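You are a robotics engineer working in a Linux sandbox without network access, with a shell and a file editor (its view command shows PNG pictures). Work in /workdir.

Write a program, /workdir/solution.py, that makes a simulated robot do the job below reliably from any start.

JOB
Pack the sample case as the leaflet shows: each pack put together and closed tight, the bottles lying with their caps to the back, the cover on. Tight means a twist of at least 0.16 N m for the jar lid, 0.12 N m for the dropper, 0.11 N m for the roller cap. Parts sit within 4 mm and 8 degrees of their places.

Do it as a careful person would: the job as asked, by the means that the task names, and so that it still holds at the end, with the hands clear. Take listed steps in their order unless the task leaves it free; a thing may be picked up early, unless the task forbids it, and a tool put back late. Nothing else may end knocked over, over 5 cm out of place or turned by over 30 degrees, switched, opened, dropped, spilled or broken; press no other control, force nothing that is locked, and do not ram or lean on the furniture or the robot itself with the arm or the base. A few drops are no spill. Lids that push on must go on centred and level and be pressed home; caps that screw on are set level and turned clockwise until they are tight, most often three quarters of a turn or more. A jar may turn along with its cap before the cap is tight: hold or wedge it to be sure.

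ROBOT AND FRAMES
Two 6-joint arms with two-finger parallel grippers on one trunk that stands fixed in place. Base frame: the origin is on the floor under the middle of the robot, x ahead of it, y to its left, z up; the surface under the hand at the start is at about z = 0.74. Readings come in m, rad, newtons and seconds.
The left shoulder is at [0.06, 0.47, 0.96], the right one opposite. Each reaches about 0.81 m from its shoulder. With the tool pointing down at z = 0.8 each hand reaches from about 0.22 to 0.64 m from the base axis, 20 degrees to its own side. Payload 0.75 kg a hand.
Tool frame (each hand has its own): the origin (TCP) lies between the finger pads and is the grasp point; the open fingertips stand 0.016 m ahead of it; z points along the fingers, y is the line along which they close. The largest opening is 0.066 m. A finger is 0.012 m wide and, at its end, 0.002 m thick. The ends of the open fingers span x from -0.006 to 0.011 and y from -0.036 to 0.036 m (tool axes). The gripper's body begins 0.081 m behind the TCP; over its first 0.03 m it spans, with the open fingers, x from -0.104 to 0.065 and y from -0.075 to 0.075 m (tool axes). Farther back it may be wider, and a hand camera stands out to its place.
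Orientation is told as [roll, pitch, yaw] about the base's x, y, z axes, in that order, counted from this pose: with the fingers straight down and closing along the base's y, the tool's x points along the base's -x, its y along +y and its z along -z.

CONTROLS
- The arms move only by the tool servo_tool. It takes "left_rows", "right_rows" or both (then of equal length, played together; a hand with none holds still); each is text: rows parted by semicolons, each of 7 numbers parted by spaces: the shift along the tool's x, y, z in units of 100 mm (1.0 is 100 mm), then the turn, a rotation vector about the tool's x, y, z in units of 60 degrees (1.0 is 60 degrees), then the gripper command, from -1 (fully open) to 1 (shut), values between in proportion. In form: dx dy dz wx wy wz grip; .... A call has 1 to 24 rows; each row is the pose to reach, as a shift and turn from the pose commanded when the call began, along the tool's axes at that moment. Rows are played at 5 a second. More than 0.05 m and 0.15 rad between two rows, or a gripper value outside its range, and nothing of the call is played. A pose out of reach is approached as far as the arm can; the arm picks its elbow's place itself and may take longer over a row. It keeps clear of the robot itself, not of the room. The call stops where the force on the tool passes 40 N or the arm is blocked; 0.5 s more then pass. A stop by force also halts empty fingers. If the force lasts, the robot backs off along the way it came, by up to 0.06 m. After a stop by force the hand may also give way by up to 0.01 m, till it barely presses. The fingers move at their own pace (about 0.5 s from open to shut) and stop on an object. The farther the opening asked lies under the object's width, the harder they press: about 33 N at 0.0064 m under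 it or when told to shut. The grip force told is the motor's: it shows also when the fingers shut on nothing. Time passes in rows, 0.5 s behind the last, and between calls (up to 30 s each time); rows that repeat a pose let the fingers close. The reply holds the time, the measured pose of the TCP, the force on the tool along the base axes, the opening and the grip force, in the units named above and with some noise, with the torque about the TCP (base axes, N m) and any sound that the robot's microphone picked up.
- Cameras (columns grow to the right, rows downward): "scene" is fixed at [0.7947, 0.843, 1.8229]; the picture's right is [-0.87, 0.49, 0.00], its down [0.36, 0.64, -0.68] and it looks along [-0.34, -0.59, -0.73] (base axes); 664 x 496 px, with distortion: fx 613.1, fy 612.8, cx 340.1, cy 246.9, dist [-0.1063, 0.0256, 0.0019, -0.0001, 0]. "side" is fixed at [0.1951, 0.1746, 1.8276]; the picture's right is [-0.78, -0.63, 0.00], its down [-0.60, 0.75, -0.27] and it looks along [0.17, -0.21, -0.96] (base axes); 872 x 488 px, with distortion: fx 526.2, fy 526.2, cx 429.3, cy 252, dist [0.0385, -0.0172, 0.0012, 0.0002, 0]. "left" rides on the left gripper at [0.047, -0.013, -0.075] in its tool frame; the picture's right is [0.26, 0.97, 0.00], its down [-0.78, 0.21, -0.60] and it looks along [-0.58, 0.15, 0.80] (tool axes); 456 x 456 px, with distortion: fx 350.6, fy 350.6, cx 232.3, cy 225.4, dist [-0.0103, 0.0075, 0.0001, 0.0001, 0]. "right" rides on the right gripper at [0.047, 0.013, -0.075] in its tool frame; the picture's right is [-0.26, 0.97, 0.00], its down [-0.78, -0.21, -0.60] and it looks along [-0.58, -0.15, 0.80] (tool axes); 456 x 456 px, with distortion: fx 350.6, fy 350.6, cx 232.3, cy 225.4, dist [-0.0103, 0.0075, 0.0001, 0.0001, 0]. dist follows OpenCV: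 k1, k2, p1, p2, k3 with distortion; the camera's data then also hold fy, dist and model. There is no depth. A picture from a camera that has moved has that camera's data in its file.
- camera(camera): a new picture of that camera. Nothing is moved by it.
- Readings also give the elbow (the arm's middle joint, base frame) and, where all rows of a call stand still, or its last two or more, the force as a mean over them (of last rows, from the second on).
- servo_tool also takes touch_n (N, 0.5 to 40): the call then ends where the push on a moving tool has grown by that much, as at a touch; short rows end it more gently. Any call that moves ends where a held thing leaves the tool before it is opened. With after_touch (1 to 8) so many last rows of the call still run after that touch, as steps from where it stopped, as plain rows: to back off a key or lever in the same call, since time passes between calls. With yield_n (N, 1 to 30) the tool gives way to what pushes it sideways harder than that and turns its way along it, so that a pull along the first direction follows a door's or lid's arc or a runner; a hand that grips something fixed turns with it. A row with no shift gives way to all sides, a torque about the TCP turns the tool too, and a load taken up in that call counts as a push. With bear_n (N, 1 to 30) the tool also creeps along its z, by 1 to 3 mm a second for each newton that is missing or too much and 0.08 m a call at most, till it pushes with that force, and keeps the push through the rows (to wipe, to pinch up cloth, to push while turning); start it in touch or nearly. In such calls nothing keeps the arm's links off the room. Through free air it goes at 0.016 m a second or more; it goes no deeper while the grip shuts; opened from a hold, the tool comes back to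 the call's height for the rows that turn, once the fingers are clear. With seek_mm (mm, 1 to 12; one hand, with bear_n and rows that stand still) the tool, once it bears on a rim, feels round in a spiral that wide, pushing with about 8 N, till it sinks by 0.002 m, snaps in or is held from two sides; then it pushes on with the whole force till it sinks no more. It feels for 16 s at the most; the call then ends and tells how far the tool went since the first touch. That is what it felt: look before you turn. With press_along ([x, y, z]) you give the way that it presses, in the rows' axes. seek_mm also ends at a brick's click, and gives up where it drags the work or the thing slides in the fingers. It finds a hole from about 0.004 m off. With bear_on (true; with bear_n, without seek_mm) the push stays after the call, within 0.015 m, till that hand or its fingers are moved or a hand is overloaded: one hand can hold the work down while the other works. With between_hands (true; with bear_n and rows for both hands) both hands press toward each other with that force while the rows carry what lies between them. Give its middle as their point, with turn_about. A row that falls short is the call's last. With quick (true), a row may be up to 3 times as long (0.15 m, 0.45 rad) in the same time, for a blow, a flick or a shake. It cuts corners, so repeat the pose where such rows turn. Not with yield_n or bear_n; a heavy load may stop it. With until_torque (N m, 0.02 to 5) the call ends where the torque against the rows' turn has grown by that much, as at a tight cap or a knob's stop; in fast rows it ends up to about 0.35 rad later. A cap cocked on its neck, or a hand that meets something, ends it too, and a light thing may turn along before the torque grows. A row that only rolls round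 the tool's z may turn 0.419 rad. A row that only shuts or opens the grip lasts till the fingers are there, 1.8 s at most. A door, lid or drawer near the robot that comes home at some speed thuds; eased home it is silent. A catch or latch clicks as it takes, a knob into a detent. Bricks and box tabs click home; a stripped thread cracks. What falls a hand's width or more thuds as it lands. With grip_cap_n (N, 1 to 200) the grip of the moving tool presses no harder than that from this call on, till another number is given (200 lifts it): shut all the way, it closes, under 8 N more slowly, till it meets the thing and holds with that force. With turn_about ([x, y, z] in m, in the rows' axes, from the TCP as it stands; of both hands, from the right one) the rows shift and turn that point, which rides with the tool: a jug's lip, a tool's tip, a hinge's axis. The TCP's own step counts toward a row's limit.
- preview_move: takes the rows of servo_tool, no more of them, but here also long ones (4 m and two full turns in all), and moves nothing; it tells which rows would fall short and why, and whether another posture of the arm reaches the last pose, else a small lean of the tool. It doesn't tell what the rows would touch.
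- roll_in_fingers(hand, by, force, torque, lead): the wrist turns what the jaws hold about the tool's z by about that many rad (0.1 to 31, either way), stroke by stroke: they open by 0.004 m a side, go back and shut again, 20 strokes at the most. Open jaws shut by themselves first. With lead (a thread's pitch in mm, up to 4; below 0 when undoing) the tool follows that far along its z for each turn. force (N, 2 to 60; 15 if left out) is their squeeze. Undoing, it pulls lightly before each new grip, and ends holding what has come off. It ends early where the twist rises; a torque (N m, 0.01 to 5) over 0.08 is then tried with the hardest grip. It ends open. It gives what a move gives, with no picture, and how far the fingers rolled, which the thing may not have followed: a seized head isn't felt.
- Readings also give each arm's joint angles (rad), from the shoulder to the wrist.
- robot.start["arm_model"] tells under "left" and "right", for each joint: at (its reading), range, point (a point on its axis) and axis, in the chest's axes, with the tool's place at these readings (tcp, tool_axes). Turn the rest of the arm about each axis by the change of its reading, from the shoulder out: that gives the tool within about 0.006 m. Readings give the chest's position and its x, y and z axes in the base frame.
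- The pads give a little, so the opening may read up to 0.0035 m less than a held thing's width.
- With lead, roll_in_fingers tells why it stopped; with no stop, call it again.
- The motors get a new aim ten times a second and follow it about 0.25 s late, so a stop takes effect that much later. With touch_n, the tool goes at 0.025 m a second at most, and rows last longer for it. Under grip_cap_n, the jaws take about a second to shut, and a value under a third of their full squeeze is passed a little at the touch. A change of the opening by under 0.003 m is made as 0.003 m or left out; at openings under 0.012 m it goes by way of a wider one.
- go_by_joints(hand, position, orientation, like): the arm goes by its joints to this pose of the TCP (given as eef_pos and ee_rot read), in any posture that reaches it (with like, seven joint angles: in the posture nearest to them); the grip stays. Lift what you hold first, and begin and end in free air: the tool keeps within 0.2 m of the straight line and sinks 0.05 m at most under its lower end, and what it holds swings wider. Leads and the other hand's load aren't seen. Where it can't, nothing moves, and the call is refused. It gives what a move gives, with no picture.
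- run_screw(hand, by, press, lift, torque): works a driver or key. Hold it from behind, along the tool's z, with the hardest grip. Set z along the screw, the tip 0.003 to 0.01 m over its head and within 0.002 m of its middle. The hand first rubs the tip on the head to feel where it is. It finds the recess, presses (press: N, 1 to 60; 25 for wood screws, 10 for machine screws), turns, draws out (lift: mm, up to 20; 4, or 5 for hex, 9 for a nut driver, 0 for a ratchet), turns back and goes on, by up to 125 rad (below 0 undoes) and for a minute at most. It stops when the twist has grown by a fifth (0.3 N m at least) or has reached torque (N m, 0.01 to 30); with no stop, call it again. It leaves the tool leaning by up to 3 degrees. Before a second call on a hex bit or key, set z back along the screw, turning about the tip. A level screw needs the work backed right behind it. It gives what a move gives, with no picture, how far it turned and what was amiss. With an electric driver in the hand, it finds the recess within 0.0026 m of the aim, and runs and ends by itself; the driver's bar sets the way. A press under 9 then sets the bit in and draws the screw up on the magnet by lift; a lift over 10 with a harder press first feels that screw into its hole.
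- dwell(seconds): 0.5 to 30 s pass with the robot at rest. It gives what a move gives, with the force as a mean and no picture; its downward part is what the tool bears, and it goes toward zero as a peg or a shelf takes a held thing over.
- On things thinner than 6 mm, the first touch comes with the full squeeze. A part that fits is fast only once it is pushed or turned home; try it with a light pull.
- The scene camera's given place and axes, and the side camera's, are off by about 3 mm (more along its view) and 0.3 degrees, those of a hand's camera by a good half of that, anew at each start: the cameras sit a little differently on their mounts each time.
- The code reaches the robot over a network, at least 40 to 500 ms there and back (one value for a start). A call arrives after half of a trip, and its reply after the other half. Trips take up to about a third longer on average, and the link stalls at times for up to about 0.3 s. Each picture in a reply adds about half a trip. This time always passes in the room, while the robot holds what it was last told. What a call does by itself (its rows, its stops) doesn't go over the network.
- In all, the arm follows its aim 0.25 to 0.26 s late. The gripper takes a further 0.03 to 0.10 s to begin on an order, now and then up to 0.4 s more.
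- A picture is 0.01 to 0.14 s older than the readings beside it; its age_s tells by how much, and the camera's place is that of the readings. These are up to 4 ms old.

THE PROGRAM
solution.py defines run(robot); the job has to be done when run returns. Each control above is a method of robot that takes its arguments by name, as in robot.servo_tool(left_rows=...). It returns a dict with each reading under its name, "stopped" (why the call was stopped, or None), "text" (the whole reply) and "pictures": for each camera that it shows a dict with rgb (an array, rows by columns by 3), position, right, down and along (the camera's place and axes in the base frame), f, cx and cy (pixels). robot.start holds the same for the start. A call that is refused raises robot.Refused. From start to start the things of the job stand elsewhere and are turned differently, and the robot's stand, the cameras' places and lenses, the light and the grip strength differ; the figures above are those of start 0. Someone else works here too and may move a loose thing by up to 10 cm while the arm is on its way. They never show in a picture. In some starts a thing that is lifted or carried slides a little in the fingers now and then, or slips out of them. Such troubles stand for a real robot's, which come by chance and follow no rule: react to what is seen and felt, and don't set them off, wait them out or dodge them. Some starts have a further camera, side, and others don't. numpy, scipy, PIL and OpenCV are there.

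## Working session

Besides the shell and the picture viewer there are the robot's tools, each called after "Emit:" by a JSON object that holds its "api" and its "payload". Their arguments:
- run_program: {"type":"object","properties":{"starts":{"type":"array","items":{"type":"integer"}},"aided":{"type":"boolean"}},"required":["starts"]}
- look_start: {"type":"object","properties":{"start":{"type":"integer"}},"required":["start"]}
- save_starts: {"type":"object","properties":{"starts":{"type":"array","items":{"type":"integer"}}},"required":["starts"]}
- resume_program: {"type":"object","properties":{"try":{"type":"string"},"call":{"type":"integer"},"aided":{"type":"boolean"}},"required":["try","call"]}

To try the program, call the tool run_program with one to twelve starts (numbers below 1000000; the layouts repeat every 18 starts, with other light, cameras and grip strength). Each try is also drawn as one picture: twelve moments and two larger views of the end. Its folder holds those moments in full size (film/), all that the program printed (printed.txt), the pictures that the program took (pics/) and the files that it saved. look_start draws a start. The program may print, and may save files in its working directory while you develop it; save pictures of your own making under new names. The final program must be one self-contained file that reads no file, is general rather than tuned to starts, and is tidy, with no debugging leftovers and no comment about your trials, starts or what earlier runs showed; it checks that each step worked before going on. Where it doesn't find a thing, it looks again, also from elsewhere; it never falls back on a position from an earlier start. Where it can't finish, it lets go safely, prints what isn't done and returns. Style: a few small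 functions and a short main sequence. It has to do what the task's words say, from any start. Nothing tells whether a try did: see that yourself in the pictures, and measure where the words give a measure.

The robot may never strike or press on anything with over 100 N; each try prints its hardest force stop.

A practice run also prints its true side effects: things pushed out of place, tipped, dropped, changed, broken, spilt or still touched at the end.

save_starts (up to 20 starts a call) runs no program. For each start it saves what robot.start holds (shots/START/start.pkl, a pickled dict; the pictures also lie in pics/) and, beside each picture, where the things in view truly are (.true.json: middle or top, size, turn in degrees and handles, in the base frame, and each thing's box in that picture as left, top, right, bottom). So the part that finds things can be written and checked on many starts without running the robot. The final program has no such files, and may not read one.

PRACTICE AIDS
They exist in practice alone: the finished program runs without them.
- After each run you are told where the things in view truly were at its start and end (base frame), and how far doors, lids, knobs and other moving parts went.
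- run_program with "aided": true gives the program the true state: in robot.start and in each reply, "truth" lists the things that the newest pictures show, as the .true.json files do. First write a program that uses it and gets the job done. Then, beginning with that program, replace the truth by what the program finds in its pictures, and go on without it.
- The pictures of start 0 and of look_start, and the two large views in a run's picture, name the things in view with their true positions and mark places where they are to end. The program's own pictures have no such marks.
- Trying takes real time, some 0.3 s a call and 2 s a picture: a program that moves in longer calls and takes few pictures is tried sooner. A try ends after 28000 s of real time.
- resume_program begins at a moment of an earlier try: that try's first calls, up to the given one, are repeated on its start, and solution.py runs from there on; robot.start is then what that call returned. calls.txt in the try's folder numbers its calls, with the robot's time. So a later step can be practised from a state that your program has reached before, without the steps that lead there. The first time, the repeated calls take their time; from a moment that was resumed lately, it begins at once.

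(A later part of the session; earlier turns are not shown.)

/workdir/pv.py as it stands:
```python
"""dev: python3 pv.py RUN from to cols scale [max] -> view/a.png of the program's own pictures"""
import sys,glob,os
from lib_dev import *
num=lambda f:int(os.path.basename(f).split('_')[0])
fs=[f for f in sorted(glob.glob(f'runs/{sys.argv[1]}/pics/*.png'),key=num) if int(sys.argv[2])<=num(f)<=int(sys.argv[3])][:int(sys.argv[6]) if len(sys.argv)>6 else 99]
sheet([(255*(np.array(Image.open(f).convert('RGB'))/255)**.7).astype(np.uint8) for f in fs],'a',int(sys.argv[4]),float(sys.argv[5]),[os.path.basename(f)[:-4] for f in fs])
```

Emit:
{"api": "run_program", "payload": {"starts": [312,313,314,315,316,317,318,319,320,321,322,323]}}

```text
start 312: the program ran to its end; ended at 2399 s after 1283 calls; force stops 0; side effects: none; picture: runs/064_start312/film.png
truly, at the start (base frame, m): cream jar middle [0.379, 0.449, 0.766], turned 50.0 degrees; inner cup middle [0.409, 0.349, 0.764], turned 12.0 degrees; jar liner middle [0.366, 0.238, 0.754], turned -62.0 degrees; dropper bottle middle [0.474, -0.387, 0.788], turned 159.0 degrees; roller bottle middle [0.579, -0.236, 0.781], turned -135.0 degrees; perfume bottle middle [0.516, -0.331, 0.791], turned -42.0 degrees; powder compact middle [0.386, 0.115, 0.759], turned 153.0 degrees; case cover middle [0.557, 0.31, 0.787], turned -90.0 degrees; jar lid middle [0.417, 0.021, 0.758], turned 177.0 degrees; dropper middle [0.587, -0.18, 0.809], turned -90.0 degrees; roller insert middle [0.354, -0.275, 0.757], turned -130.0 degrees; roller cap middle [0.391, -0.12, 0.76], turned -24.0 degrees; perfume cap middle [0.549, -0.408, 0.763], turned 95.0 degrees; kitting board middle [0.502, 0.02, 0.745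], turned -90.0 degrees; sample case middle [0.547, 0.02, 0.763], turned -90.0 degrees; dropper hanger middle [0.587, -0.18, 0.782], turned -90.0 degrees
truly, at the end (base frame, m): cream jar middle [0.578, 0.108, 0.778], turned -177.0 degrees; inner cup middle [0.577, 0.108, 0.781], turned 119.0 degrees; jar liner middle [0.578, 0.109, 0.793], turned -145.0 degrees; dropper bottle middle [0.531, 0.04, 0.779], turned 90.0 degrees; roller bottle middle [0.537, -0.007, 0.777], turned 91.0 degrees; perfume bottle middle [0.544, -0.059, 0.776], turned -88.0 degrees; powder compact middle [0.505, 0.107, 0.776], turned 91.0 degrees; case cover middle [0.545, 0.024, 0.793], turned -89.0 degrees; jar lid middle [0.578, 0.108, 0.793], turned 164.0 degrees; dropper middle [0.551, 0.04, 0.779], turned 90.0 degrees; roller insert middle [0.57, -0.006, 0.777], turned 91.0 degrees; roller cap middle [0.571, -0.006, 0.777], turned -89.0 degrees; perfume cap middle [0.577, -0.058, 0.776], turned -88.0 degrees

start 313: the program ran to its end; ended at 2547 s after 1313 calls; force stops 0; side effects: none; picture: runs/064_start313/film.png
truly, at the start (base frame, m): cream jar middle [0.363, 0.4, 0.766], turned 170.0 degrees; inner cup middle [0.37, 0.288, 0.764], turned -104.0 degrees; jar liner middle [0.319, 0.042, 0.754], turned -170.0 degrees; dropper bottle middle [0.343, -0.531, 0.756], turned -177.0 degrees; roller bottle middle [0.519, -0.382, 0.781], turned -131.0 degrees; perfume bottle middle [0.5, -0.451, 0.791], turned 108.0 degrees; powder compact middle [0.396, -0.352, 0.759], turned 47.0 degrees; case cover middle [0.507, 0.26, 0.787], turned -90.0 degrees; jar lid middle [0.363, -0.108, 0.758], turned -10.0 degrees; dropper middle [0.537, -0.23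, 0.809], turned -90.0 degrees; roller insert middle [0.429, -0.199, 0.757], turned -128.0 degrees; roller cap middle [0.406, -0.428, 0.76], turned 96.0 degrees; perfume cap middle [0.462, -0.349, 0.763], turned -74.0 degrees; kitting board middle [0.452, -0.03, 0.745], turned -90.0 degrees; sample case middle [0.497, -0.03, 0.763], turned -90.0 degrees; dropper hanger middle [0.537, -0.23, 0.782], turned -90.0 degrees
truly, at the end (base frame, m): cream jar middle [0.529, 0.054, 0.778], turned 97.0 degrees; inner cup middle [0.53, 0.054, 0.781], turned -173.0 degrees; jar liner middle [0.484, 0.046, 0.78], turned -5.0 degrees; dropper bottle middle [0.343, -0.531, 0.756], turned -177.0 degrees; roller bottle middle [0.519, -0.382, 0.781], turned -131.0 degrees; perfume bottle middle [0.5, -0.451, 0.791], turned 108.0 degrees; powder compact middle [0.396, -0.352, 0.759], turned 47.0 degrees; case cover middle [0.507, 0.26, 0.787], turned -90.0 degrees; jar lid middle [0.363, -0.108, 0.758], turned -10.0 degrees; dropper middle [0.537, -0.23, 0.809], turned -90.0 degrees; roller insert middle [0.429, -0.199, 0.757], turned -128.0 degrees; roller cap middle [0.406, -0.428, 0.76], turned 96.0 degrees; perfume cap middle [0.462, -0.349, 0.763], turned -74.0 degrees; dropper hanger middle [0.537, -0.23, 0.782], turned -90.0 degrees
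Setback: the liner slipped out of the left hand.
Setback: the liner is not where it was.
Setback: the insert is not where it was.
Setback: found no way to take the liner to its seat.
Setback: the liner is not where it was.
Setback: found no way to take the liner to its seat.
Setback: the liner is not where it was.
Setback: found no way to take the liner to its seat.
Setback: found no way to take the liner to its seat.
Setback: the liner is not where it was.
Setback: cannot find the liner.
Stopped: cannot find the liner. Not done: put_in (liner), put_in (lid), screw_tight (lid), put_in (dropper), screw_tight (dropper), put_in (dropper bottle), put_in (insert), press_home (insert), put_in (roller cap), screw_tight (roller cap), put_in (roller bottle), put_in (perfume cap), press_home (perfume cap), put_in (perfume bottle), put_in (compact), put_in (cover)

start 314: the program ran to its end; ended at 2037 s after 1215 calls; force stops 0; side effects: none; picture: runs/064_start314/film.png
truly, at the start (base frame, m): cream jar middle [0.348, 0.396, 0.766], turned 55.0 degrees; inner cup middle [0.344, 0.299, 0.764], turned 87.0 degrees; jar liner middle [0.362, 0.192, 0.754], turned -90.0 degrees; dropper bottle middle [0.377, -0.347, 0.788], turned -91.0 degrees; roller bottle middle [0.421, -0.355, 0.781], turned -147.0 degrees; perfume bottle middle [0.56, -0.368, 0.791], turned -138.0 degrees; powder compact middle [0.361, -0.034, 0.759], turned -109.0 degrees; case cover middle [0.486, 0.295, 0.787], turned -87.0 degrees; jar lid middle [0.328, -0.117, 0.758], turned -40.0 degrees; dropper middle [0.537, -0.23, 0.809], turned -90.0 degrees; roller insert middle [0.379, -0.458, 0.757], turned 92.0 degrees; roller cap middle [0.549, -0.428, 0.76], turned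 54.0 degrees; perfume cap middle [0.331, -0.384, 0.763], turned 105.0 degrees; kitting board middle [0.452, -0.03, 0.745], turned -90.0 degrees; sample case middle [0.497, -0.03, 0.763], turned -90.0 degrees; dropper hanger middle [0.537, -0.23, 0.782], turned -90.0 degrees
truly, at the end (base frame, m): cream jar middle [0.527, 0.048, 0.778], turned -19.0 degrees; inner cup middle [0.528, 0.049, 0.781], turned 4.0 degrees; jar liner middle [0.528, 0.049, 0.793], turned -155.0 degrees; dropper bottle middle [0.478, -0.017, 0.779], turned -90.0 degrees; roller bottle middle [0.485, -0.064, 0.777], turned 90.0 degrees; perfume bottle middle [0.492, -0.119, 0.776], turned -89.0 degrees; powder compact middle [0.455, 0.049, 0.776], turned 180.0 degrees; case cover middle [0.493, -0.037, 0.793], turned -90.0 degrees; jar lid middle [0.527, 0.048, 0.793], turned -69.0 degrees; dropper middle [0.498, -0.017, 0.779], turned -90.0 degrees; roller insert middle [0.518, -0.064, 0.777], turned -90.0 degrees; roller cap middle [0.519, -0.064, 0.777], turned 90.0 degrees; perfume cap middle [0.525, -0.118, 0.776], turned 91.0 degrees; dropper hanger middle [0.537, -0.23, 0.782], turned -90.0 degrees

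start 315: the program ran to its end; ended at 2440 s after 1258 calls; force stops 0; side effects: none; picture: runs/064_start315/film.png
truly, at the start (base frame, m): cream jar middle [0.297, 0.413, 0.766], turned -32.0 degrees; inner cup middle [0.513, 0.192, 0.764], turned 48.0 degrees; jar liner middle [0.289, 0.138, 0.754], turned -60.0 degrees; dropper bottle middle [0.392, -0.149, 0.788], turned 37.0 degrees; roller bottle middle [0.264, -0.253, 0.781], turned 116.0 degrees; perfume bottle middle [0.311, -0.074, 0.791], turned 41.0 degrees; powder compact middle [0.287, -0.409, 0.759], turned -12.0 degrees; case cover middle [0.455, 0.382, 0.787], turned 88.0 degrees; jar lid middle [0.297, 0.037, 0.758], turned 128.0 degrees; dropper middle [0.487, -0.18, 0.809], turned -90.0 degrees; roller insert middle [0.515, -0.368, 0.757], turned 38.0 degrees; roller cap middle [0.344, -0.417, 0.76], turned 4.0 degrees; perfume cap middle [0.453, -0.401, 0.763], turned 29.0 degrees; kitting board middle [0.402, 0.02, 0.745], turned -90.0 degrees; sample case middle [0.447, 0.02, 0.763], turned -90.0 degrees; dropper hanger middle [0.487, -0.18, 0.782], turned -90.0 degrees
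truly, at the end (base frame, m): cream jar middle [0.479, 0.1, 0.778], turned -57.0 degrees; inner cup middle [0.479, 0.1, 0.781], turned -170.0 degrees; jar liner middle [0.479, 0.099, 0.793], turned -172.0 degrees; dropper bottle middle [0.432, 0.031, 0.778], turned 91.0 degrees; roller bottle middle [0.439, -0.013, 0.777], turned -90.0 degrees; perfume bottle middle [0.444, -0.068, 0.776], turned -89.0 degrees; powder compact middle [0.407, 0.098, 0.776], turned 1.0 degrees; case cover middle [0.446, 0.015, 0.793], turned -90.0 degrees; jar lid middle [0.479, 0.1, 0.793], turned 123.0 degrees; dropper middle [0.451, 0.031, 0.778], turned -89.0 degrees; roller insert middle [0.472, -0.013, 0.777], turned 91.0 degrees; roller cap middle [0.473, -0.013, 0.777], turned -89.0 degrees; perfume cap middle [0.477, -0.068, 0.776], turned 91.0 degrees; dropper hanger middle [0.487, -0.18, 0.782], turned -90.0 degrees
Setback: the perfume cap is not where it was.

start 316: the program ran to its end; ended at 2402 s after 1426 calls; force stops 0; side effects: none; picture: runs/064_start316/film.png
truly, at the start (base frame, m): cream jar middle [0.383, 0.384, 0.766], turned 155.0 degrees; inner cup middle [0.412, 0.272, 0.764], turned -90.0 degrees; jar liner middle [0.398, 0.16, 0.754], turned -24.0 degrees; dropper bottle middle [0.454, -0.524, 0.756], turned -179.0 degrees; roller bottle middle [0.597, -0.293, 0.781], turned 3.0 degrees; perfume bottle middle [0.397, -0.14, 0.791], turned -151.0 degrees; powder compact middle [0.391, -0.059, 0.759], turned -41.0 degrees; case cover middle [0.557, 0.26, 0.787], turned -90.0 degrees; jar lid middle [0.385, 0.076, 0.758], turned -32.0 degrees; dropper middle [0.587, -0.23, 0.809], turned -90.0 degrees; roller insert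 middle [0.386, -0.457, 0.757], turned -79.0 degrees; roller cap middle [0.469, -0.348, 0.76], turned 123.0 degrees; perfume cap middle [0.553, -0.499, 0.751], turned -179.0 degrees; dropper hanger middle [0.587, -0.23, 0.782], turned -90.0 degrees; kitting board middle [0.502, -0.03, 0.745], turned -90.0 degrees; sample case middle [0.547, -0.03, 0.763], turned -90.0 degrees
truly, at the end (base frame, m): cream jar middle [0.581, 0.055, 0.778], turned -21.0 degrees; inner cup middle [0.581, 0.055, 0.781], turned -122.0 degrees; jar liner middle [0.581, 0.054, 0.793], turned -96.0 degrees; dropper bottle middle [0.533, -0.014, 0.779], turned 91.0 degrees; roller bottle middle [0.54, -0.058, 0.777], turned 90.0 degrees; perfume bottle middle [0.546, -0.112, 0.776], turned 90.0 degrees; powder compact middle [0.51, 0.055, 0.776], turned 1.0 degrees; case cover middle [0.548, -0.03, 0.793], turned -89.0 degrees; jar lid middle [0.581, 0.055, 0.793], turned -79.0 degrees; dropper middle [0.553, -0.013, 0.779], turned 91.0 degrees; roller insert middle [0.573, -0.058, 0.777], turned -89.0 degrees; roller cap middle [0.574, -0.058, 0.777], turned -179.0 degrees; perfume cap middle [0.579, -0.112, 0.776], turned -90.0 degrees
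Setback: the lid is not where it was.
Setback: the dropper bottle is not where it was.

start 317: the program ran to its end; ended at 2305 s after 1271 calls; force stops 0; side effects: none; picture: runs/064_start317/film.png
truly, at the start (base frame, m): cream jar middle [0.314, 0.474, 0.763], turned -32.0 degrees; inner cup middle [0.361, 0.351, 0.764], turned 141.0 degrees; jar liner middle [0.318, 0.165, 0.754], turned -23.0 degrees; dropper bottle middle [0.444, -0.259, 0.788], turned 146.0 degrees; roller bottle middle [0.357, -0.291, 0.781], turned -112.0 degrees; perfume bottle middle [0.389, -0.355, 0.791], turned 177.0 degrees; powder compact middle [0.436, -0.158, 0.759], turned 1.0 degrees; case cover middle [0.519, 0.37, 0.787], turned 93.0 degrees; jar lid middle [0.369, 0.034, 0.758], turned -148.0 degrees; dropper middle [0.537, -0.18, 0.809], turned -90.0 degrees; roller insert middle [0.417, -0.407, 0.757], turned 84.0 degrees; roller cap middle [0.345, -0.412, 0.76], turned -111.0 degrees; perfume cap middle [0.415, -0.315, 0.763], turned -90.0 degrees; kitting board middle [0.452, 0.02, 0.745], turned -90.0 degrees; sample case middle [0.497, 0.02, 0.763], turned -90.0 degrees; dropper hanger middle [0.537, -0.18, 0.782], turned -90.0 degrees
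truly, at the end (base frame, m): cream jar middle [0.53, 0.102, 0.778], turned 165.0 degrees; inner cup middle [0.53, 0.102, 0.781], turned 65.0 degrees; jar liner middle [0.53, 0.102, 0.793], turned 82.0 degrees; dropper bottle middle [0.482, 0.036, 0.779], turned -89.0 degrees; roller bottle middle [0.489, -0.012, 0.777], turned 91.0 degrees; perfume bottle middle [0.495, -0.065, 0.776], turned 91.0 degrees; powder compact middle [0.458, 0.101, 0.776], turned 0.0 degrees; case cover middle [0.497, 0.018, 0.793], turned -90.0 degrees; jar lid middle [0.53, 0.102, 0.793], turned -149.0 degrees; dropper middle [0.501, 0.036, 0.779], turned 91.0 degrees; roller insert middle [0.522, -0.011, 0.777], turned 90.0 degrees; roller cap middle [0.523, -0.011, 0.777], turned -90.0 degrees; perfume cap middle [0.528, -0.065, 0.776], turned -89.0 degrees; dropper hanger middle [0.537, -0.18, 0.782], turned -90.0 degrees

start 318: the program ran to its end; ended at 2418 s after 1405 calls; force stops 0; side effects: none; picture: runs/064_start318/film.png
truly, at the start (base frame, m): cream jar middle [0.429, 0.476, 0.762], turned 85.0 degrees; inner cup middle [0.364, 0.044, 0.764], turned -121.0 degrees; jar liner middle [0.393, 0.314, 0.754], turned -85.0 degrees; dropper bottle middle [0.425, -0.072, 0.788], turned 29.0 degrees; roller bottle middle [0.577, -0.357, 0.781], turned -160.0 degrees; perfume bottle middle [0.725, -0.277, 0.752], turned 91.0 degrees; powder compact middle [0.361, -0.175, 0.759], turned -170.0 degrees; case cover middle [0.557, 0.31, 0.787], turned -90.0 degrees; jar lid middle [0.376, 0.154, 0.758], turned -76.0 degrees; dropper middle [0.587, -0.18, 0.809], turned -90.0 degrees; roller insert middle [0.469, -0.285, 0.757], turned 134.0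 degrees; roller cap middle [0.506, -0.138, 0.76], turned 83.0 degrees; perfume cap middle [0.376, -0.296, 0.763], turned -143.0 degrees; dropper hanger middle [0.587, -0.18, 0.782], turned -90.0 degrees; kitting board middle [0.502, 0.02, 0.745], turned -90.0 degrees; sample case middle [0.547, 0.02, 0.763], turned -90.0 degrees
truly, at the end (base frame, m): cream jar middle [0.58, 0.103, 0.778], turned -139.0 degrees; inner cup middle [0.579, 0.103, 0.781], turned 16.0 degrees; jar liner middle [0.579, 0.103, 0.793], turned -66.0 degrees; dropper bottle middle [0.532, 0.035, 0.779], turned 91.0 degrees; roller bottle middle [0.538, -0.011, 0.777], turned 90.0 degrees; perfume bottle middle [0.546, -0.065, 0.776], turned 91.0 degrees; powder compact middle [0.508, 0.102, 0.776], turned 91.0 degrees; case cover middle [0.547, 0.017, 0.793], turned -89.0 degrees; jar lid middle [0.58, 0.103, 0.793], turned 173.0 degrees; dropper middle [0.552, 0.035, 0.779], turned 91.0 degrees; roller insert middle [0.572, -0.01, 0.777], turned 91.0 degrees; roller cap middle [0.573, -0.01, 0.777], turned -89.0 degrees; perfume cap middle [0.579, -0.064, 0.776], turned 91.0 degrees
Setback: the roller bottle does not seem to be in its seat.

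start 319: the program ran to its end; ended at 2700 s after 1369 calls; force stops 0; side effects: none; picture: runs/064_start319/film.png
truly, at the start (base frame, m): cream jar middle [0.31, 0.398, 0.766], turned 26.0 degrees; inner cup middle [0.359, -0.017, 0.764], turned -32.0 degrees; jar liner middle [0.306, 0.282, 0.754], turned -94.0 degrees; dropper bottle middle [0.3, -0.399, 0.788], turned 130.0 degrees; roller bottle middle [0.509, -0.397, 0.781], turned 139.0 degrees; perfume bottle middle [0.538, -0.311, 0.791], turned -30.0 degrees; powder compact middle [0.446, -0.227, 0.759], turned 35.0 degrees; case cover middle [0.561, 0.28, 0.787], turned 3.0 degrees; jar lid middle [0.329, 0.073, 0.758], turned -33.0 degrees; dropper middle [0.537, -0.23, 0.809], turned -90.0 degrees; roller insert middle [0.323, -0.451, 0.757], turned -57.0 degrees; roller cap middle [0.334, -0.224, 0.76], turned 91.0 degrees; perfume cap middle [0.479, -0.335, 0.763], turned 51.0 degrees; kitting board middle [0.452, -0.03, 0.745], turned -90.0 degrees; sample case middle [0.497, -0.03, 0.763], turned -90.0 degrees; dropper hanger middle [0.537, -0.23, 0.782], turned -90.0 degrees
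truly, at the end (base frame, m): cream jar middle [0.53, 0.054, 0.778], turned 128.0 degrees; inner cup middle [0.531, 0.054, 0.781], turned 62.0 degrees; jar liner middle [0.531, 0.054, 0.793], turned -135.0 degrees; dropper bottle middle [0.483, -0.014, 0.779], turned 91.0 degrees; roller bottle middle [0.49, -0.059, 0.777], turned -90.0 degrees; perfume bottle middle [0.498, -0.113, 0.776], turned -89.0 degrees; powder compact middle [0.459, 0.052, 0.776], turned -179.0 degrees; case cover middle [0.498, -0.03, 0.793], turned -89.0 degrees; jar lid middle [0.53, 0.054, 0.793], turned 30.0 degrees; dropper middle [0.502, -0.013, 0.779], turned -89.0 degrees; roller insert middle [0.523, -0.058, 0.777], turned -89.0 degrees; roller cap middle [0.524, -0.058, 0.777], turned 92.0 degrees; perfume cap middle [0.531, -0.112, 0.776], turned 91.0 degrees; dropper hanger middle [0.537, -0.23, 0.782], turned -90.0 degrees

start 320: the program ran to its end; ended at 3113 s after 1471 calls; force stops 0; side effects: none; picture: runs/064_start320/film.png
truly, at the start (base frame, m): cream jar middle [0.363, 0.418, 0.764], turned 67.0 degrees; inner cup middle [0.357, 0.222, 0.764], turned 26.0 degrees; jar liner middle [0.417, -0.065, 0.754], turned -31.0 degrees; dropper bottle middle [0.582, -0.423, 0.788], turned -11.0 degrees; roller bottle middle [0.463, -0.35, 0.781], turned 12.0 degrees; perfume bottle middle [0.553, -0.325, 0.791], turned 44.0 degrees; powder compact middle [0.416, 0.018, 0.759], turned -70.0 degrees; case cover middle [0.557, 0.26, 0.787], turned -90.0 degrees; jar lid middle [0.407, 0.11, 0.758], turned -90.0 degrees; dropper middle [0.587, -0.23, 0.809], turned -90.0 degrees; roller insert middle [0.52, -0.467, 0.757], turned -67.0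 degrees; roller cap middle [0.389, -0.14, 0.76], turned -7.0 degrees; perfume cap middle [0.4, -0.499, 0.752], turned -1.0 degrees; kitting board middle [0.502, -0.03, 0.745], turned -90.0 degrees; sample case middle [0.547, -0.03, 0.763], turned -90.0 degrees; dropper hanger middle [0.587, -0.23, 0.782], turned -90.0 degrees
truly, at the end (base frame, m): cream jar middle [0.578, 0.053, 0.778], turned -3.0 degrees; inner cup middle [0.579, 0.053, 0.781], turned -92.0 degrees; jar liner middle [0.579, 0.053, 0.793], turned 36.0 degrees; dropper bottle middle [0.53, -0.014, 0.779], turned -90.0 degrees; roller bottle middle [0.537, -0.061, 0.777], turned 91.0 degrees; perfume bottle middle [0.544, -0.115, 0.776], turned 90.0 degrees; powder compact middle [0.507, 0.052, 0.776], turned 0.0 degrees; case cover middle [0.545, -0.031, 0.793], turned -89.0 degrees; jar lid middle [0.578, 0.053, 0.793], turned -169.0 degrees; dropper middle [0.549, -0.013, 0.779], turned 90.0 degrees; roller insert middle [0.57, -0.061, 0.777], turned 93.0 degrees; roller cap middle [0.571, -0.061, 0.777], turned 1.0 degrees; perfume cap middle [0.577, -0.114, 0.776], turned 91.0 degrees
Setback: the roller bottle is not where it was.
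Setback: the perfume cap did not go into its seat.

start 321: the program ran to its end; ended at 2458 s after 1408 calls; force stops 0; side effects: none; picture: runs/064_start321/film.png
truly, at the start (base frame, m): cream jar middle [0.348, 0.349, 0.766], turned -173.0 degrees; inner cup middle [0.387, 0.272, 0.764], turned 177.0 degrees; jar liner middle [0.309, 0.167, 0.754], turned 63.0 degrees; dropper bottle middle [0.476, -0.225, 0.788], turned -3.0 degrees; roller bottle middle [0.43, -0.218, 0.781], turned -65.0 degrees; perfume bottle middle [0.299, -0.29, 0.791], turned -91.0 degrees; powder compact middle [0.577, -0.36, 0.759], turned -96.0 degrees; case cover middle [0.507, 0.26, 0.787], turned -90.0 degrees; jar lid middle [0.352, 0.058, 0.758], turned 79.0 degrees; dropper middle [0.537, -0.23, 0.809], turned -90.0 degrees; roller insert middle [0.485, -0.5, 0.748], turned 37.0 degrees; roller cap middle [0.471, -0.276, 0.76], turned -86.0 degrees; perfume cap middle [0.316, -0.38, 0.763], turned -53.0 degrees; dropper hanger middle [0.537, -0.23, 0.782], turned -90.0 degrees; kitting board middle [0.452, -0.03, 0.745], turned -90.0 degrees; sample case middle [0.497, -0.03, 0.763], turned -90.0 degrees
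truly, at the end (base frame, m): cream jar middle [0.533, 0.051, 0.778], turned 136.0 degrees; inner cup middle [0.533, 0.051, 0.781], turned 124.0 degrees; jar liner middle [0.533, 0.051, 0.793], turned -27.0 degrees; dropper bottle middle [0.484, -0.015, 0.779], turned 90.0 degrees; roller bottle middle [0.49, -0.063, 0.777], turned 90.0 degrees; perfume bottle middle [0.495, -0.117, 0.776], turned 90.0 degrees; powder compact middle [0.461, 0.051, 0.776], turned -91.0 degrees; case cover middle [0.498, -0.034, 0.793], turned -90.0 degrees; jar lid middle [0.533, 0.051, 0.793], turned 87.0 degrees; dropper middle [0.503, -0.016, 0.779], turned -90.0 degrees; roller insert middle [0.523, -0.063, 0.777], turned 90.0 degrees; roller cap middle [0.524, -0.063, 0.777], turned 90.0 degrees; perfume cap middle [0.527, -0.117, 0.776], turned -90.0 degrees; dropper hanger middle [0.537, -0.23, 0.782], turned -90.0 degrees
Setback: the dropper bottle slipped out of the right hand.
Setback: the perfume bottle slipped out of the right hand.

start 322: the program ran to its end; ended at 2267 s after 1324 calls; force stops 0; side effects: none; picture: runs/064_start322/film.png
truly, at the start (base frame, m): cream jar middle [0.362, 0.406, 0.766], turned -111.0 degrees; inner cup middle [0.309, 0.302, 0.764], turned -155.0 degrees; jar liner middle [0.362, 0.192, 0.754], turned -90.0 degrees; dropper bottle middle [0.475, -0.445, 0.788], turned -9.0 degrees; roller bottle middle [0.377, -0.394, 0.781], turned -18.0 degrees; perfume bottle middle [0.461, -0.357, 0.791], turned -139.0 degrees; powder compact middle [0.321, -0.129, 0.759], turned -180.0 degrees; case cover middle [0.528, 0.352, 0.787], turned 110.0 degrees; jar lid middle [0.354, 0.071, 0.758], turned -111.0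 degrees; dropper middle [0.537, -0.23, 0.809], turned -90.0 degrees; roller insert middle [0.345, -0.307, 0.757], turned 145.0 degrees; roller cap middle [0.542, -0.409, 0.76], turned 28.0 degrees; perfume cap middle [0.571, -0.348, 0.763], turned 107.0 degrees; kitting board middle [0.452, -0.03, 0.745], turned -90.0 degrees; sample case middle [0.497, -0.03, 0.763], turned -90.0 degrees; dropper hanger middle [0.537, -0.23, 0.782], turned -90.0 degrees
truly, at the end (base frame, m): cream jar middle [0.53, 0.05, 0.778], turned 164.0 degrees; inner cup middle [0.53, 0.051, 0.781], turned 64.0 degrees; jar liner middle [0.531, 0.05, 0.793], turned -175.0 degrees; dropper bottle middle [0.482, -0.015, 0.778], turned 91.0 degrees; roller bottle middle [0.489, -0.064, 0.777], turned -89.0 degrees; perfume bottle middle [0.497, -0.118, 0.776], turned -90.0 degrees; powder compact middle [0.459, 0.049, 0.776], turned -89.0 degrees; case cover middle [0.497, -0.034, 0.793], turned 90.0 degrees; jar lid middle [0.53, 0.05, 0.793], turned -68.0 degrees; dropper middle [0.501, -0.015, 0.778], turned 91.0 degrees; roller insert middle [0.522, -0.063, 0.777], turned -89.0 degrees; roller cap middle [0.523, -0.063, 0.777], turned 91.0 degrees; perfume cap middle [0.529, -0.118, 0.776], turned -90.0 degrees; dropper hanger middle [0.537, -0.23, 0.782], turned -90.0 degrees

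start 323: the program did not end by itself; ended at 141 s after 67 calls; force stops 0; side effects: none; picture: runs/064_start323/film.png
truly, at the start (base frame, m): cream jar middle [0.383, 0.446, 0.766], turned 160.0 degrees; inner cup middle [0.424, 0.318, 0.764], turned -45.0 degrees; jar liner middle [0.417, -0.068, 0.754], turned -4.0 degrees; dropper bottle middle [0.4, -0.002, 0.788], turned -38.0 degrees; roller bottle middle [0.597, -0.282, 0.781], turned -104.0 degrees; perfume bottle middle [0.432, -0.265, 0.791], turned 100.0 degrees; powder compact middle [0.404, 0.066, 0.759], turned -16.0 degrees; case cover middle [0.557, 0.31, 0.787], turned -90.0 degrees; jar lid middle [0.37, 0.182, 0.758], turned 126.0 degrees; dropper middle [0.587, -0.18, 0.809], turned -90.0 degrees; roller insert middle [0.397, -0.209, 0.757], turned 116.0 degrees; roller cap middle [0.516, -0.207, 0.76], turned -39.0 degrees; perfume cap middle [0.36, -0.074, 0.763], turned -52.0 degrees; kitting board middle [0.502, 0.02, 0.745], turned -90.0 degrees; sample case middle [0.547, 0.02, 0.763], turned -90.0 degrees; dropper hanger middle [0.587, -0.18, 0.782], turned -90.0 degrees
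truly, at the end (base frame, m): cream jar middle [0.383, 0.446, 0.766], turned 160.0 degrees; inner cup middle [0.424, 0.318, 0.764], turned -45.0 degrees; jar liner middle [0.417, -0.068, 0.754], turned -4.0 degrees; dropper bottle middle [0.4, -0.002, 0.788], turned -38.0 degrees; roller bottle middle [0.597, -0.282, 0.781], turned -104.0 degrees; powder compact middle [0.404, 0.066, 0.759], turned -16.0 degrees; case cover middle [0.557, 0.31, 0.787], turned -90.0 degrees; jar lid middle [0.37, 0.182, 0.758], turned 126.0 degrees; dropper middle [0.587, -0.18, 0.809], turned -90.0 degrees; roller insert middle [0.397, -0.209, 0.757], turned 116.0 degrees; roller cap middle [0.516, -0.207, 0.76], turned -39.0 degrees; perfume cap middle [0.36, -0.074, 0.763], turned -52.0 degrees; dropper hanger middle [0.587, -0.18, 0.782], turned -90.0 degrees; sample case middle [0.547, 0.02, 0.763], turned -90.0 degrees; kitting board middle [0.502, 0.02, 0.745], turned -90.0 degrees; sample case leaflet middle [0.811, 0.103, 0.873], turned -94.0 degrees
```

```bash
cd /workdir; cat src/c_vision.py | sed -n 1,139p
```

```text
# ---------------------------------------------------------------- pictures

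def sample(image, pixels):
    """The image at these (column, row) places, zero outside it."""
    flat = pixels.reshape(-1, 2).astype(np.float32)
    grid = np.pad(flat, ((0, -len(flat) % 1024 + 1024), (0, 0))).reshape(-1, 1024, 2)
    values = cv2.remap(image, grid, None, cv2.INTER_LINEAR).reshape(-1, image.shape[2])
    return values[:len(flat)].reshape(*pixels.shape[:-1], image.shape[2])


class View:
    """An undistorted picture with its edges, and the pose that its camera was said to have."""

    def __init__(self, picture):
        self.focus = np.array([picture['f'], picture.get('fy', picture['f'])])
        self.centre = np.array([picture['cx'], picture['cy']])
        matrix = np.r_[np.c_[np.diag(self.focus), self.centre], [Z]]
        self.size = np.array(picture['rgb'].shape[1::-1])
        maps = cv2.initUndistortRectifyMap(matrix, np.array(picture.get('dist', np.zeros(5)), float), None, matrix,
                                           tuple(map(int, self.size)), cv2.CV_32FC1)
        self.rgb = cv2.remap(np.uint8(picture['rgb']), *maps, cv2.INTER_CUBIC, borderMode=cv2.BORDER_REPLICATE)
        self.told = frame(picture['position'], picture['along'], picture['down'])
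        self.pose = self.told
        self.blockers = []

    @lru_cache(8)
    def tensor(self):
        """The products of the colour gradients at each pixel, and the level under which they are faint."""
        rgb = cv2.GaussianBlur(np.float32(self.rgb), (0, 0), 0.7)
        across, down = (cv2.Scharr(rgb, -1, *order, scale=1 / 32) for order in ((1, 0), (0, 1)))
        xx, xy, yy = (across * across).sum(2), (across * down).sum(2), (down * down).sum(2)
        grain = float(np.percentile((xx + yy)[::3, ::3], 30)) ** 0.5
        return np.dstack([xx, xy, yy, (0.5 + grain + 0.006 * cv2.blur(rgb.mean(2), (9, 9))) ** 2])

    @lru_cache(40)
    def flow(self, blur):
        """How clearly there is an edge at each pixel, in thousandths, as a vector at twice the angle of its normal."""
        xx, xy, yy, faint = np.moveaxis(self.tensor(), -1, 0)
        return np.int16(1000 * cv2.GaussianBlur(np.dstack([xx - yy, 2 * xy]) / (xx + yy + faint)[..., None], (0, 0), blur))

    def project(self, points):
        return points[..., :2] / np.maximum(points[..., 2:], 0.005) * self.focus + self.centre

    def inside(self, pixels, border=3):
        return ((pixels > border) & (pixels < self.size - 1 - border)).all(-1)

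    def normals(self, points, tangents):
        """The directions in the picture across edges that are given in the camera's frame."""
        along = tangents[..., :2] * points[..., 2:] - points[..., :2] * tangents[..., 2:]
        return unit(along[..., ::-1] * [1, -1])

    def hidden(self, points, but=(), extra=0.0):
        """Which points (in the camera's frame) lie behind known things other than these, grown by extra."""
        hidden = np.zeros(len(points), bool)
        for owner, shape, pose, margin in self.blockers if len(points) else ():
            middle = carry(pose, shape.middle)
            share = np.clip(points @ middle / (points ** 2).sum(1), 0, 1)
            near = norm(points * share[:, None] - middle, axis=1) < shape.radius + 0.005
            if owner not in but and near.any():
                back = inv(pose)
                hidden[near] |= shape.hides(carry(back, points[near]), back[:3, 3], margin + extra)
        return hidden

    def outline(self, shape, pose, but=(), creases=True):
        """The edge points and tangents of a shape at this pose (in the camera's frame) that are in sight."""
        points, tangents = shape.outline(inv(pose)[:3, 3], creases)
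        seen = carry(pose, points)
        keep = np.unique((self.project(seen) / 3).round() @ [1, 1j], return_index=True)[1]
        keep = np.sort(keep[self.inside(self.project(seen[keep])) & (seen[keep, 2] > 0.02)])
        keep = keep[~self.hidden(seen[keep], but)]
        return points[keep], tangents[keep]

    def agreement(self, outline, poses, blur):
        """For each pose, the sum over the outline of how clearly the picture has an edge along it (0 to 1 each)."""
        points = outline[0] @ np.swapaxes(poses[..., :3, :3], -1, -2) + poses[..., None, :3, 3]
        first = poses.reshape(-1, 4, 4)[poses.size // 32]
        u, v = self.normals(carry(first, outline[0]), outline[1] @ first[:3, :3].T).T
        return np.tensordot(sample(self.flow(blur), self.project(points)), np.c_[u * u - v * v, 2 * u * v] / 1000)

    def edges(self, outline, pose, reach):
        """How far (pixels) the picture's edges lie off the outline, their weights, the rates by a step of pose,
        and how many points match, less those that do so only because they all run one way."""
        points = carry(pose, outline[0])
        normals = self.normals(points, outline[1] @ pose[:3, :3].T)
        steps = np.arange(-np.ceil(reach) - 1, np.ceil(reach) + 2)
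        across = self.project(points)[:, None] + steps[:, None] * normals[:, None]
        aside = (normals[:, ::-1] * [1, -1])[:, None]
        xx, xy, yy, faint = np.moveaxis(sum(sample(self.tensor(), across + k * aside) for k in (-1, 0, 1)) / 3, -1, 0)
        u, v = normals.T[..., None]
        power = np.maximum(u * u * xx + 2 * u * v * xy + v * v * yy, 1e-6)
        clearness = np.maximum(2 * power - xx - yy, 0) / (xx + yy + faint + 1e-6)
        before, peak, after = (np.log(power)[:, k:len(steps) - 2 + k] for k in range(3))
        offsets = steps[1:-1] + (after - before) / np.maximum(2 * (2 * peak - before - after), 1e-6)
        weights = clearness[:, 1:-1] ** 2 * np.exp(-2 * (offsets / reach) ** 2) * ((peak > before) & (peak >= after))
        best = np.arange(len(points)), weights.argmax(1)
        pull = normals * self.focus / points[:, 2:]
        pull = np.c_[pull, -(pull * points[:, :2]).sum(1) / points[:, 2]] @ pose[:3, :3]
        weights = weights[best]
        one_way = abs((weights - weights.sum() / max(len(weights), 1)) @ (normals @ [1, 1j]) ** 2)
        return np.clip(offsets[best], -reach, reach), weights, np.c_[pull, np.cross(outline[0], pull)], weights.sum() - one_way


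class Sight(namedtuple('Sight', 'view shape but creases', defaults=[(), True])):
    """A shape in a picture; the things listed in `but` do not hide it."""

    def outline(self, pose):
        return self.view.outline(self.shape, pose, self.but, self.creases)


Fit = namedtuple('Fit', 'x spread match count information')


def fit(sights, place, spread, reaches=(6, 6, 4, 3, 2, 2, 2), x=None, worth=np.inf):
    """Finds the x, near zero within spread, for which the shapes at the poses place(x) best lie on the edges.

    Neighbouring edge points err alike, so all of a sight's points count for `worth` separate ones at the most.
    """
    spread = np.asarray(spread, float)
    x = np.zeros(len(spread)) if x is None else np.array(x, float)
    free = np.flatnonzero(spread)
    for count, reach in enumerate(reaches):
        poses = place(x)
        if count % 3 == 0:
            outlines = [sight.outline(pose) for sight, pose in zip(sights, poses)]
            nudged = [place(x + 1e-5 * np.eye(len(x))[i]) for i in free]
            rates = [np.array([small_step(pose, n[k]) for n in nudged]).T / 1e-5 for k, pose in enumerate(poses)]
        information, gradient, match = np.diag(spread[free] ** -2.0), -x[free] / spread[free] ** 2, []
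        for sight, outline, pose, rate in zip(sights, outlines, poses, rates):
            offsets, weights, pull, matched = sight.view.edges(outline, pose, reach)
            match.append(matched)
            pull, weights = pull @ rate, weights / (1 + weights.sum() / worth)
            information += pull.T @ (pull * weights[:, None])
            gradient += pull.T @ (weights * offsets)
        x[free] += np.linalg.solve(information, gradient)
    left = np.zeros(len(x))
    left[free] = np.sqrt(np.diag(inv(information)))
    return Fit(x, left, np.array(match), np.array([len(o[0]) for o in outlines]), information)
```

```bash
cd /workdir; ls runs/064_start313/pics | grep png | sort -n | awk -F_ '$1>380' | sed 's/.png//; s/_right/r/; s/_left/l/' | tr '\n' ' ' | cut -c1-1100; sed -n '1,/^def look_twice/p' src/k_find.py | head -90
```

```text
381l 386l 390l 405l 410r 414l 417l 424l 435l 438l 441l 444l 447l 450l 454r 457r 461r 464r 467r 470r 473r 476r 479r 483l 486l 489l 492l 496l 499l 502l 505l 509r 512r 515r 518r 524l 528l 533r 536r 539r 542r 545r 548r 551r 555r 559l 562l 565l 568l 571l 574l 577l 580l 584l 587l 590l 593l 596l 599l 603r 607l 610l 615l 619l 622l 625l 628l 631l 635l 639l 643l 647l 650l 655r 658r 661r 664r 667r 670r 673r 676r 680l 683l 686l 689l 692l 695l 698l 702l 705l 708l 712r 715r 718r 721r 724r 727r 730r 733r 737r 740r 743r 746r 750l 753l 756l 759l 762l 765l 768l 771l 775l 778l 782r 785r 788r 792r 795r 800r 803r 806r 809r 812r 815r 818r 823r 826r 829r 833l 839r 842r 847r 850r 853r 856r 859r 862r 866r 870r 877r 880r 883r 886r 889r 892r 895r 898r 901r 904r 907r 911l 914l 917l 920l 923l 926l 930l 933l 937r 941r 945r 948r 953r 956r 959r 964l 971r 976r 979r 982r 985r 988r 991r 994r 998l 1001l 1005r 1008r 1011r 1014r 1017r 1020r 1024r 1027r 1030r 1033r 1037l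 1040l 1043l 1046l 1049l 1052l 1055l 1058l 1063r 1066r 1070l 1074l 1077l 1081l 1085r 1088r 1091r 1094r 1097r 1100r 1103r 1106r 1111l 1114l 1117l 1120l 112


# ---------------------------------------------------------------- finding things

def scan(view, shape, pose, shifts, blur, but=(), most=60):
    """For each shift of the shape from pose: the share of its outline that lies on edges."""
    seen = inv(view.pose) @ pose
    points, tangents = view.outline(shape, seen, but)
    keep = slice(None, None, 1 + len(points) // most)
    poses = np.repeat([seen], len(shifts), 0)
    poses[:, :3, 3] += shifts @ view.pose[:3, :3]
    return view.agreement((points[keep], tangents[keep]), poses, blur) / max(len(points[keep]), 20)


def sweep(cell, view, thing, starts, reach, turns):
    """Puts a big thing where the picture shows it, within reach (m) and turns (rad) of a start; tells if it is there."""
    shifts, guesses = grid(span(reach, 4 * MM), span(reach, 4 * MM), [0]), []
    for pose in starts:
        best = max((score.max(), *shifts[score.argmax()], 0, 0, yaw) for yaw in span(turns, 4 * MM / thing.shape.radius)
                   for score in [scan(view, thing.shape, pose @ turn(Z * yaw), shifts, 1.5, [thing], 150)])
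        thing.put(shift(best[1:4]) @ pose @ turn(best[4:]))
        guesses.append(Guess(adjust(cell, [view], resting(cell, thing), search=False)[0].evidence, thing.pose))
    note('swept', thing.name, np.array([guess.evidence for guess in guesses]))
    thing.put(best_guess(guesses).pose)
    if best_guess(guesses).evidence < 4.5:
        thing.lose()
    return thing.known


def find_case(cell):
    """Finds the board, the case and the leaflet with the scene camera, swinging the arms out of its way if need be."""
    def on_board(xs, ys):
        return [board.pose @ shift(spot) for spot in grid(xs, ys, [0])]

    board, case, leaflet = cell['board'], cell['case'], cell['leaflet']
    for waist in (0, 1.4, 0.7):
        for arm in cell.arms[::-1]:
            cell.travel(arm, arm.home - np.eye(6)[0] * waist * arm.side, alone=False)
        view = cell.look()
        if ((board.known or sweep(cell, view, board, [shift([0.45, 0, BOARD_TOP])], 0.16, 8 * DEG))
                and sweep(cell, view, case, on_board([0], [0]), 0.16, 25 * DEG)
                and (leaflet.known or sweep(cell, view, leaflet, on_board([0.18, 0.23], span(0.14, 0.07)), 0.044, 15 * DEG))):
            return
    raise Trouble('found no case')


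def look_at(cell, target, distances, merit, arms=None, lowest=0.09, count=25):
    """A picture of a spot by the nearer hand that can take one, from the side that has the most merit."""
    def worth(arm, q):
        return merit(unit((arm.tool(q) @ arm.mount)[:3, 3] - target)) - 0.05 * norm(q - arm.goal)

    for arm in sorted(arms or cell.arms, key=lambda arm: norm(arm.shoulder[:3, 3] - target)):
        cell.park(cell.other(arm))
        cell.rise(arm)
        for farther in (1, 1.25):
            with cell.wary(lowest - 0.03):
                if options := looking_at(cell, arm, target, np.multiply(distances, farther), count, 1.0):
                    arm.grip = arm.grip if cell.held(arm) else WIDEST
                    cell.travel(arm, max(options, key=lambda q: worth(arm, q)))
                    return [cell.look(arm)]
    return []


def from_above(towards_eye):
    return -max(angle(towards_eye, Z), 0.45)


def look_twice(cell, target, distances=(0.16, 0.21), merit=from_above, arms=None):
```

```bash
cd /workdir; grep -n "agreement(" src/*.py | cut -c1-60; python3 pv.py 064_start313 386 480 6 0.5 18
```

```text
src/c_vision.py:75:    def agreement(self, outline, poses, b
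src/g_calib.py:62:        score += sight.view.agreement(sigh
src/g_calib.py:72:    best = turns[view.agreement(sight.outl
src/h_measure.py:46:                score += sight.view.agre
src/k_find.py:12:    return view.agreement((points[keep], ta
src/k_find.py:154:        return np.max([view.agreement((rim
```

View /workdir/view/a.png

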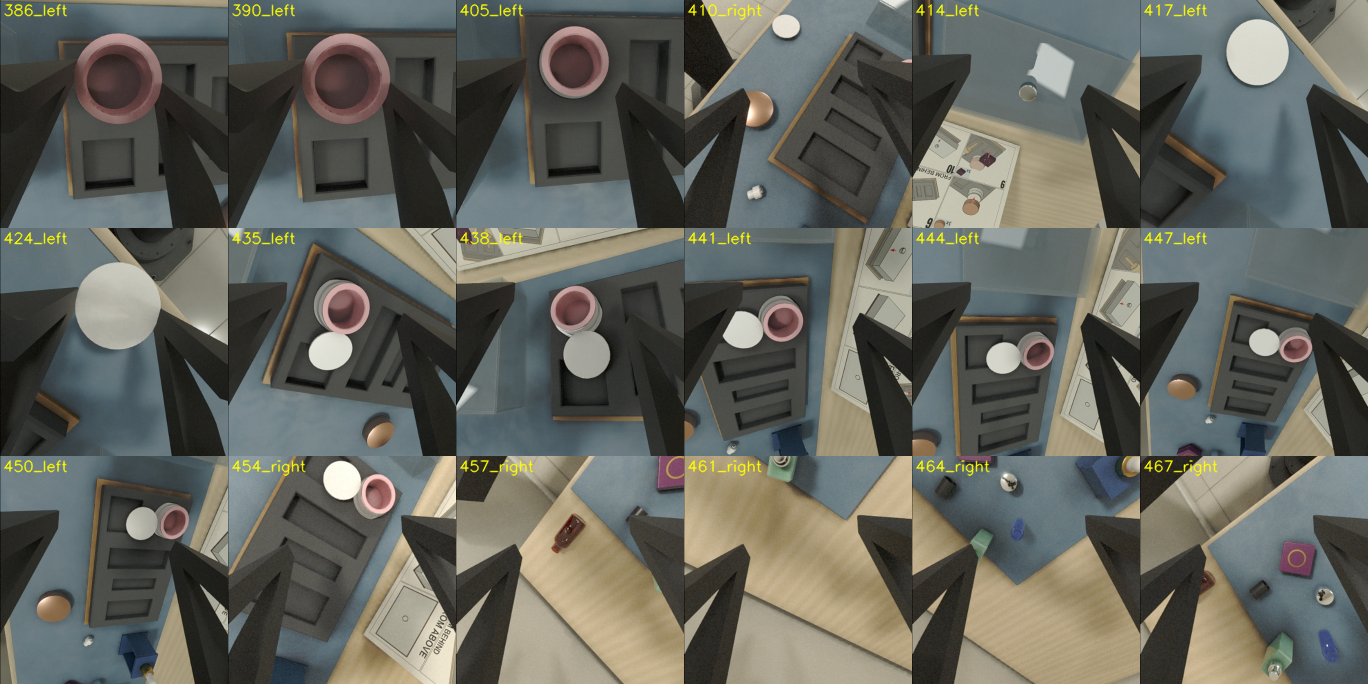

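```bash
cd /workdir; sed -n '/^class Cell/,/def obstacles/p' src/f_cell.py; cat runs/064_start313/pics/435_left.json; cat ttum.py | head -30
```

```text
class Cell:
    """Both arms, what is known of the things, and moves that keep clear of them."""

    def __init__(self, robot):
        self.robot = robot
        self.left, self.right = self.arms = Arm(self, 'left', 1), Arm(self, 'right', -1)
        self.things = {name: Thing(name, shape) for name, shape in SHAPES.items()}
        self.room, self.heard = [], ''
        self.random = np.random.default_rng(0)

    def __getitem__(self, name):
        return self.things[name]

    def call(self, control, **arguments):
        try:
            reply = getattr(self.robot, control)(**arguments)
        except self.robot.Refused as refusal:
            raise Trouble(f'{control} was refused: {refusal}')
        if 'time_s' in reply:
            self.heard += ''.join(line for line in reply['text'].splitlines() if line.startswith('heard'))
            for arm in self.arms:
                arm.read(reply)
        return reply

    def other(self, arm):
        return self.right if arm is self.left else self.left

    def known(self):
        return [thing for thing in self.things.values() if thing.known]

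    def loose(self):
        """The things that rest by themselves and that anybody may move."""
        return [thing for thing in self.known() if thing.parent is None and thing.name not in ('board', 'leaflet')]

    def held(self, arm):
        return next((thing for thing in self.known() if thing.parent is arm), None)

    def check_holds(self):
        """Raises Trouble if a hand no longer has its thing."""
        for arm, other in self.arms, self.arms[::-1]:
            if (thing := self.held(arm)) and not arm.holding:
                thing.put(thing.pose, other) if other.holding and not self.held(other) else thing.lose()
                raise Trouble(f'the {thing.name} slipped out of the {arm.name} hand')

    def pack(self, root):
        """Everything that a hand carries, or a thing with all that is on it."""
        return [thing for thing in self.known() if thing.root is root]

    def on(self, thing):
        """A thing with all that is on it."""
        return [part for part in self.things.values() if thing.bears(part)]

    def look(self, arm=None):
        """A picture from a hand's camera, or else from the scene camera."""
        self.call('dwell', seconds=0.5)
        self.check_holds()
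        name = arm.name if arm else 'scene'
        view = View(self.call('camera', camera=name)['pictures'][name])
        view.arm, view.hands = arm, {hand: (hand.pose, hand.opening) for hand in self.arms}
        if arm:
            view.q, view.rest = arm.q, inv(arm.shoulder @ links(arm.q)[2] @ CAMERA[arm.side]) @ view.told
            view.pose = arm.pose @ CAMERA[arm.side] @ view.rest @ screw(arm.errors[12:])
        self.furnish(view)
        return view

    def furnish(self, view):
        """Tells a view all that is known to stand in its way."""
        view.blockers = [(thing, thing.shape, thing.seen(view), 0.5 * MM) for thing in self.known()
                         if not thing.shape.clear and thing.name != 'board']
        for hand, (pose, opening) in view.hands.items():
            tool, margin = (inv(hand.mount), 0.7 * MM) if hand is view.arm else (inv(view.pose) @ pose, 2 * MM)
            view.blockers += [((hand, k), shape, tool @ at, margin) for k, (shape, at) in enumerate(hand.pieces(opening))]
            view.blockers += [] if hand is view.arm else [(hand, PALM, tool, margin)]

    def load(self, arm):
        """Points (tool frame) on all that a hand carries."""
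        back = inv(arm.pose)
        return np.vstack([np.zeros((0, 3))] + [carry(back @ thing.pose, thing.shape.skin) for thing in self.pack(arm)])

    def obstacles(self, arm, but=()):
{"position": [0.5216, 0.1189, 0.9526], "right": [0.3802, -0.8152, 0.437], "down": [-0.9165, -0.2685, 0.2965], "along": [-0.1244, -0.5132, -0.8492], "f": 350.6, "cx": 232.3, "cy": 225.4, "fy": 350.6, "dist": [-0.0103, 0.0075, 0.0001, 0.0001, 0], "model": "radial", "age_s": 0.021}import harness as H,glob,sys,numpy as np,time,pickle,cv2
s=H.sol
def load(run,lo,hi):
    fs=[f for f in sorted(glob.glob(f'runs/{run}/looks/*.pkl')) if lo<=int(f[-8:-4])<=hi]
    pairs=[H.replay(f) for f in fs]; cell=pairs[-1][0]; views=[v for _,v in pairs if v.arm]
    for v in views:
        m={'left':cell.left,'right':cell.right}; v.arm=m[v.arm.name]; v.hands={m[h.name]:p for h,p in v.hands.items()}
    return cell,views
if __name__=='__main__':
    run,name,lo,hi=sys.argv[1],sys.argv[2],int(sys.argv[3]),int(sys.argv[4])
    cell,views=load(run,lo,hi); th=cell[name]; H.STATE['quiet']=1
    if th.local is not None: th.local=th.parent=None
    t=views[-1].truth[name]; print(t['centre'],t['tilt'],t['yaw'],len(views)); best=s.Guess(0,None)
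    for spot in s.likely_spots(cell,th,views,5):
        t0=time.time(); g=s.guess_near(cell,th,spot,views); best=s.best_guess([best,g])
        if g.pose is not None: print((spot-t['centre']).round(3)[:2],round(g.evidence,2),((s.carry(g.pose,th.shape.middle)-t['centre'])*1000).round(1),round(s.angle(g.pose[:3,2],s.Z)/s.DEG),round(time.time()-t0,1))
    th.put(best.pose); vs=s.showing(views,th.middle)
    cv2.imwrite('view/a.png',np.hstack([H.overlay(cell,v,cell.on(th),1.3,100) for v in vs])[...,::-1])
```

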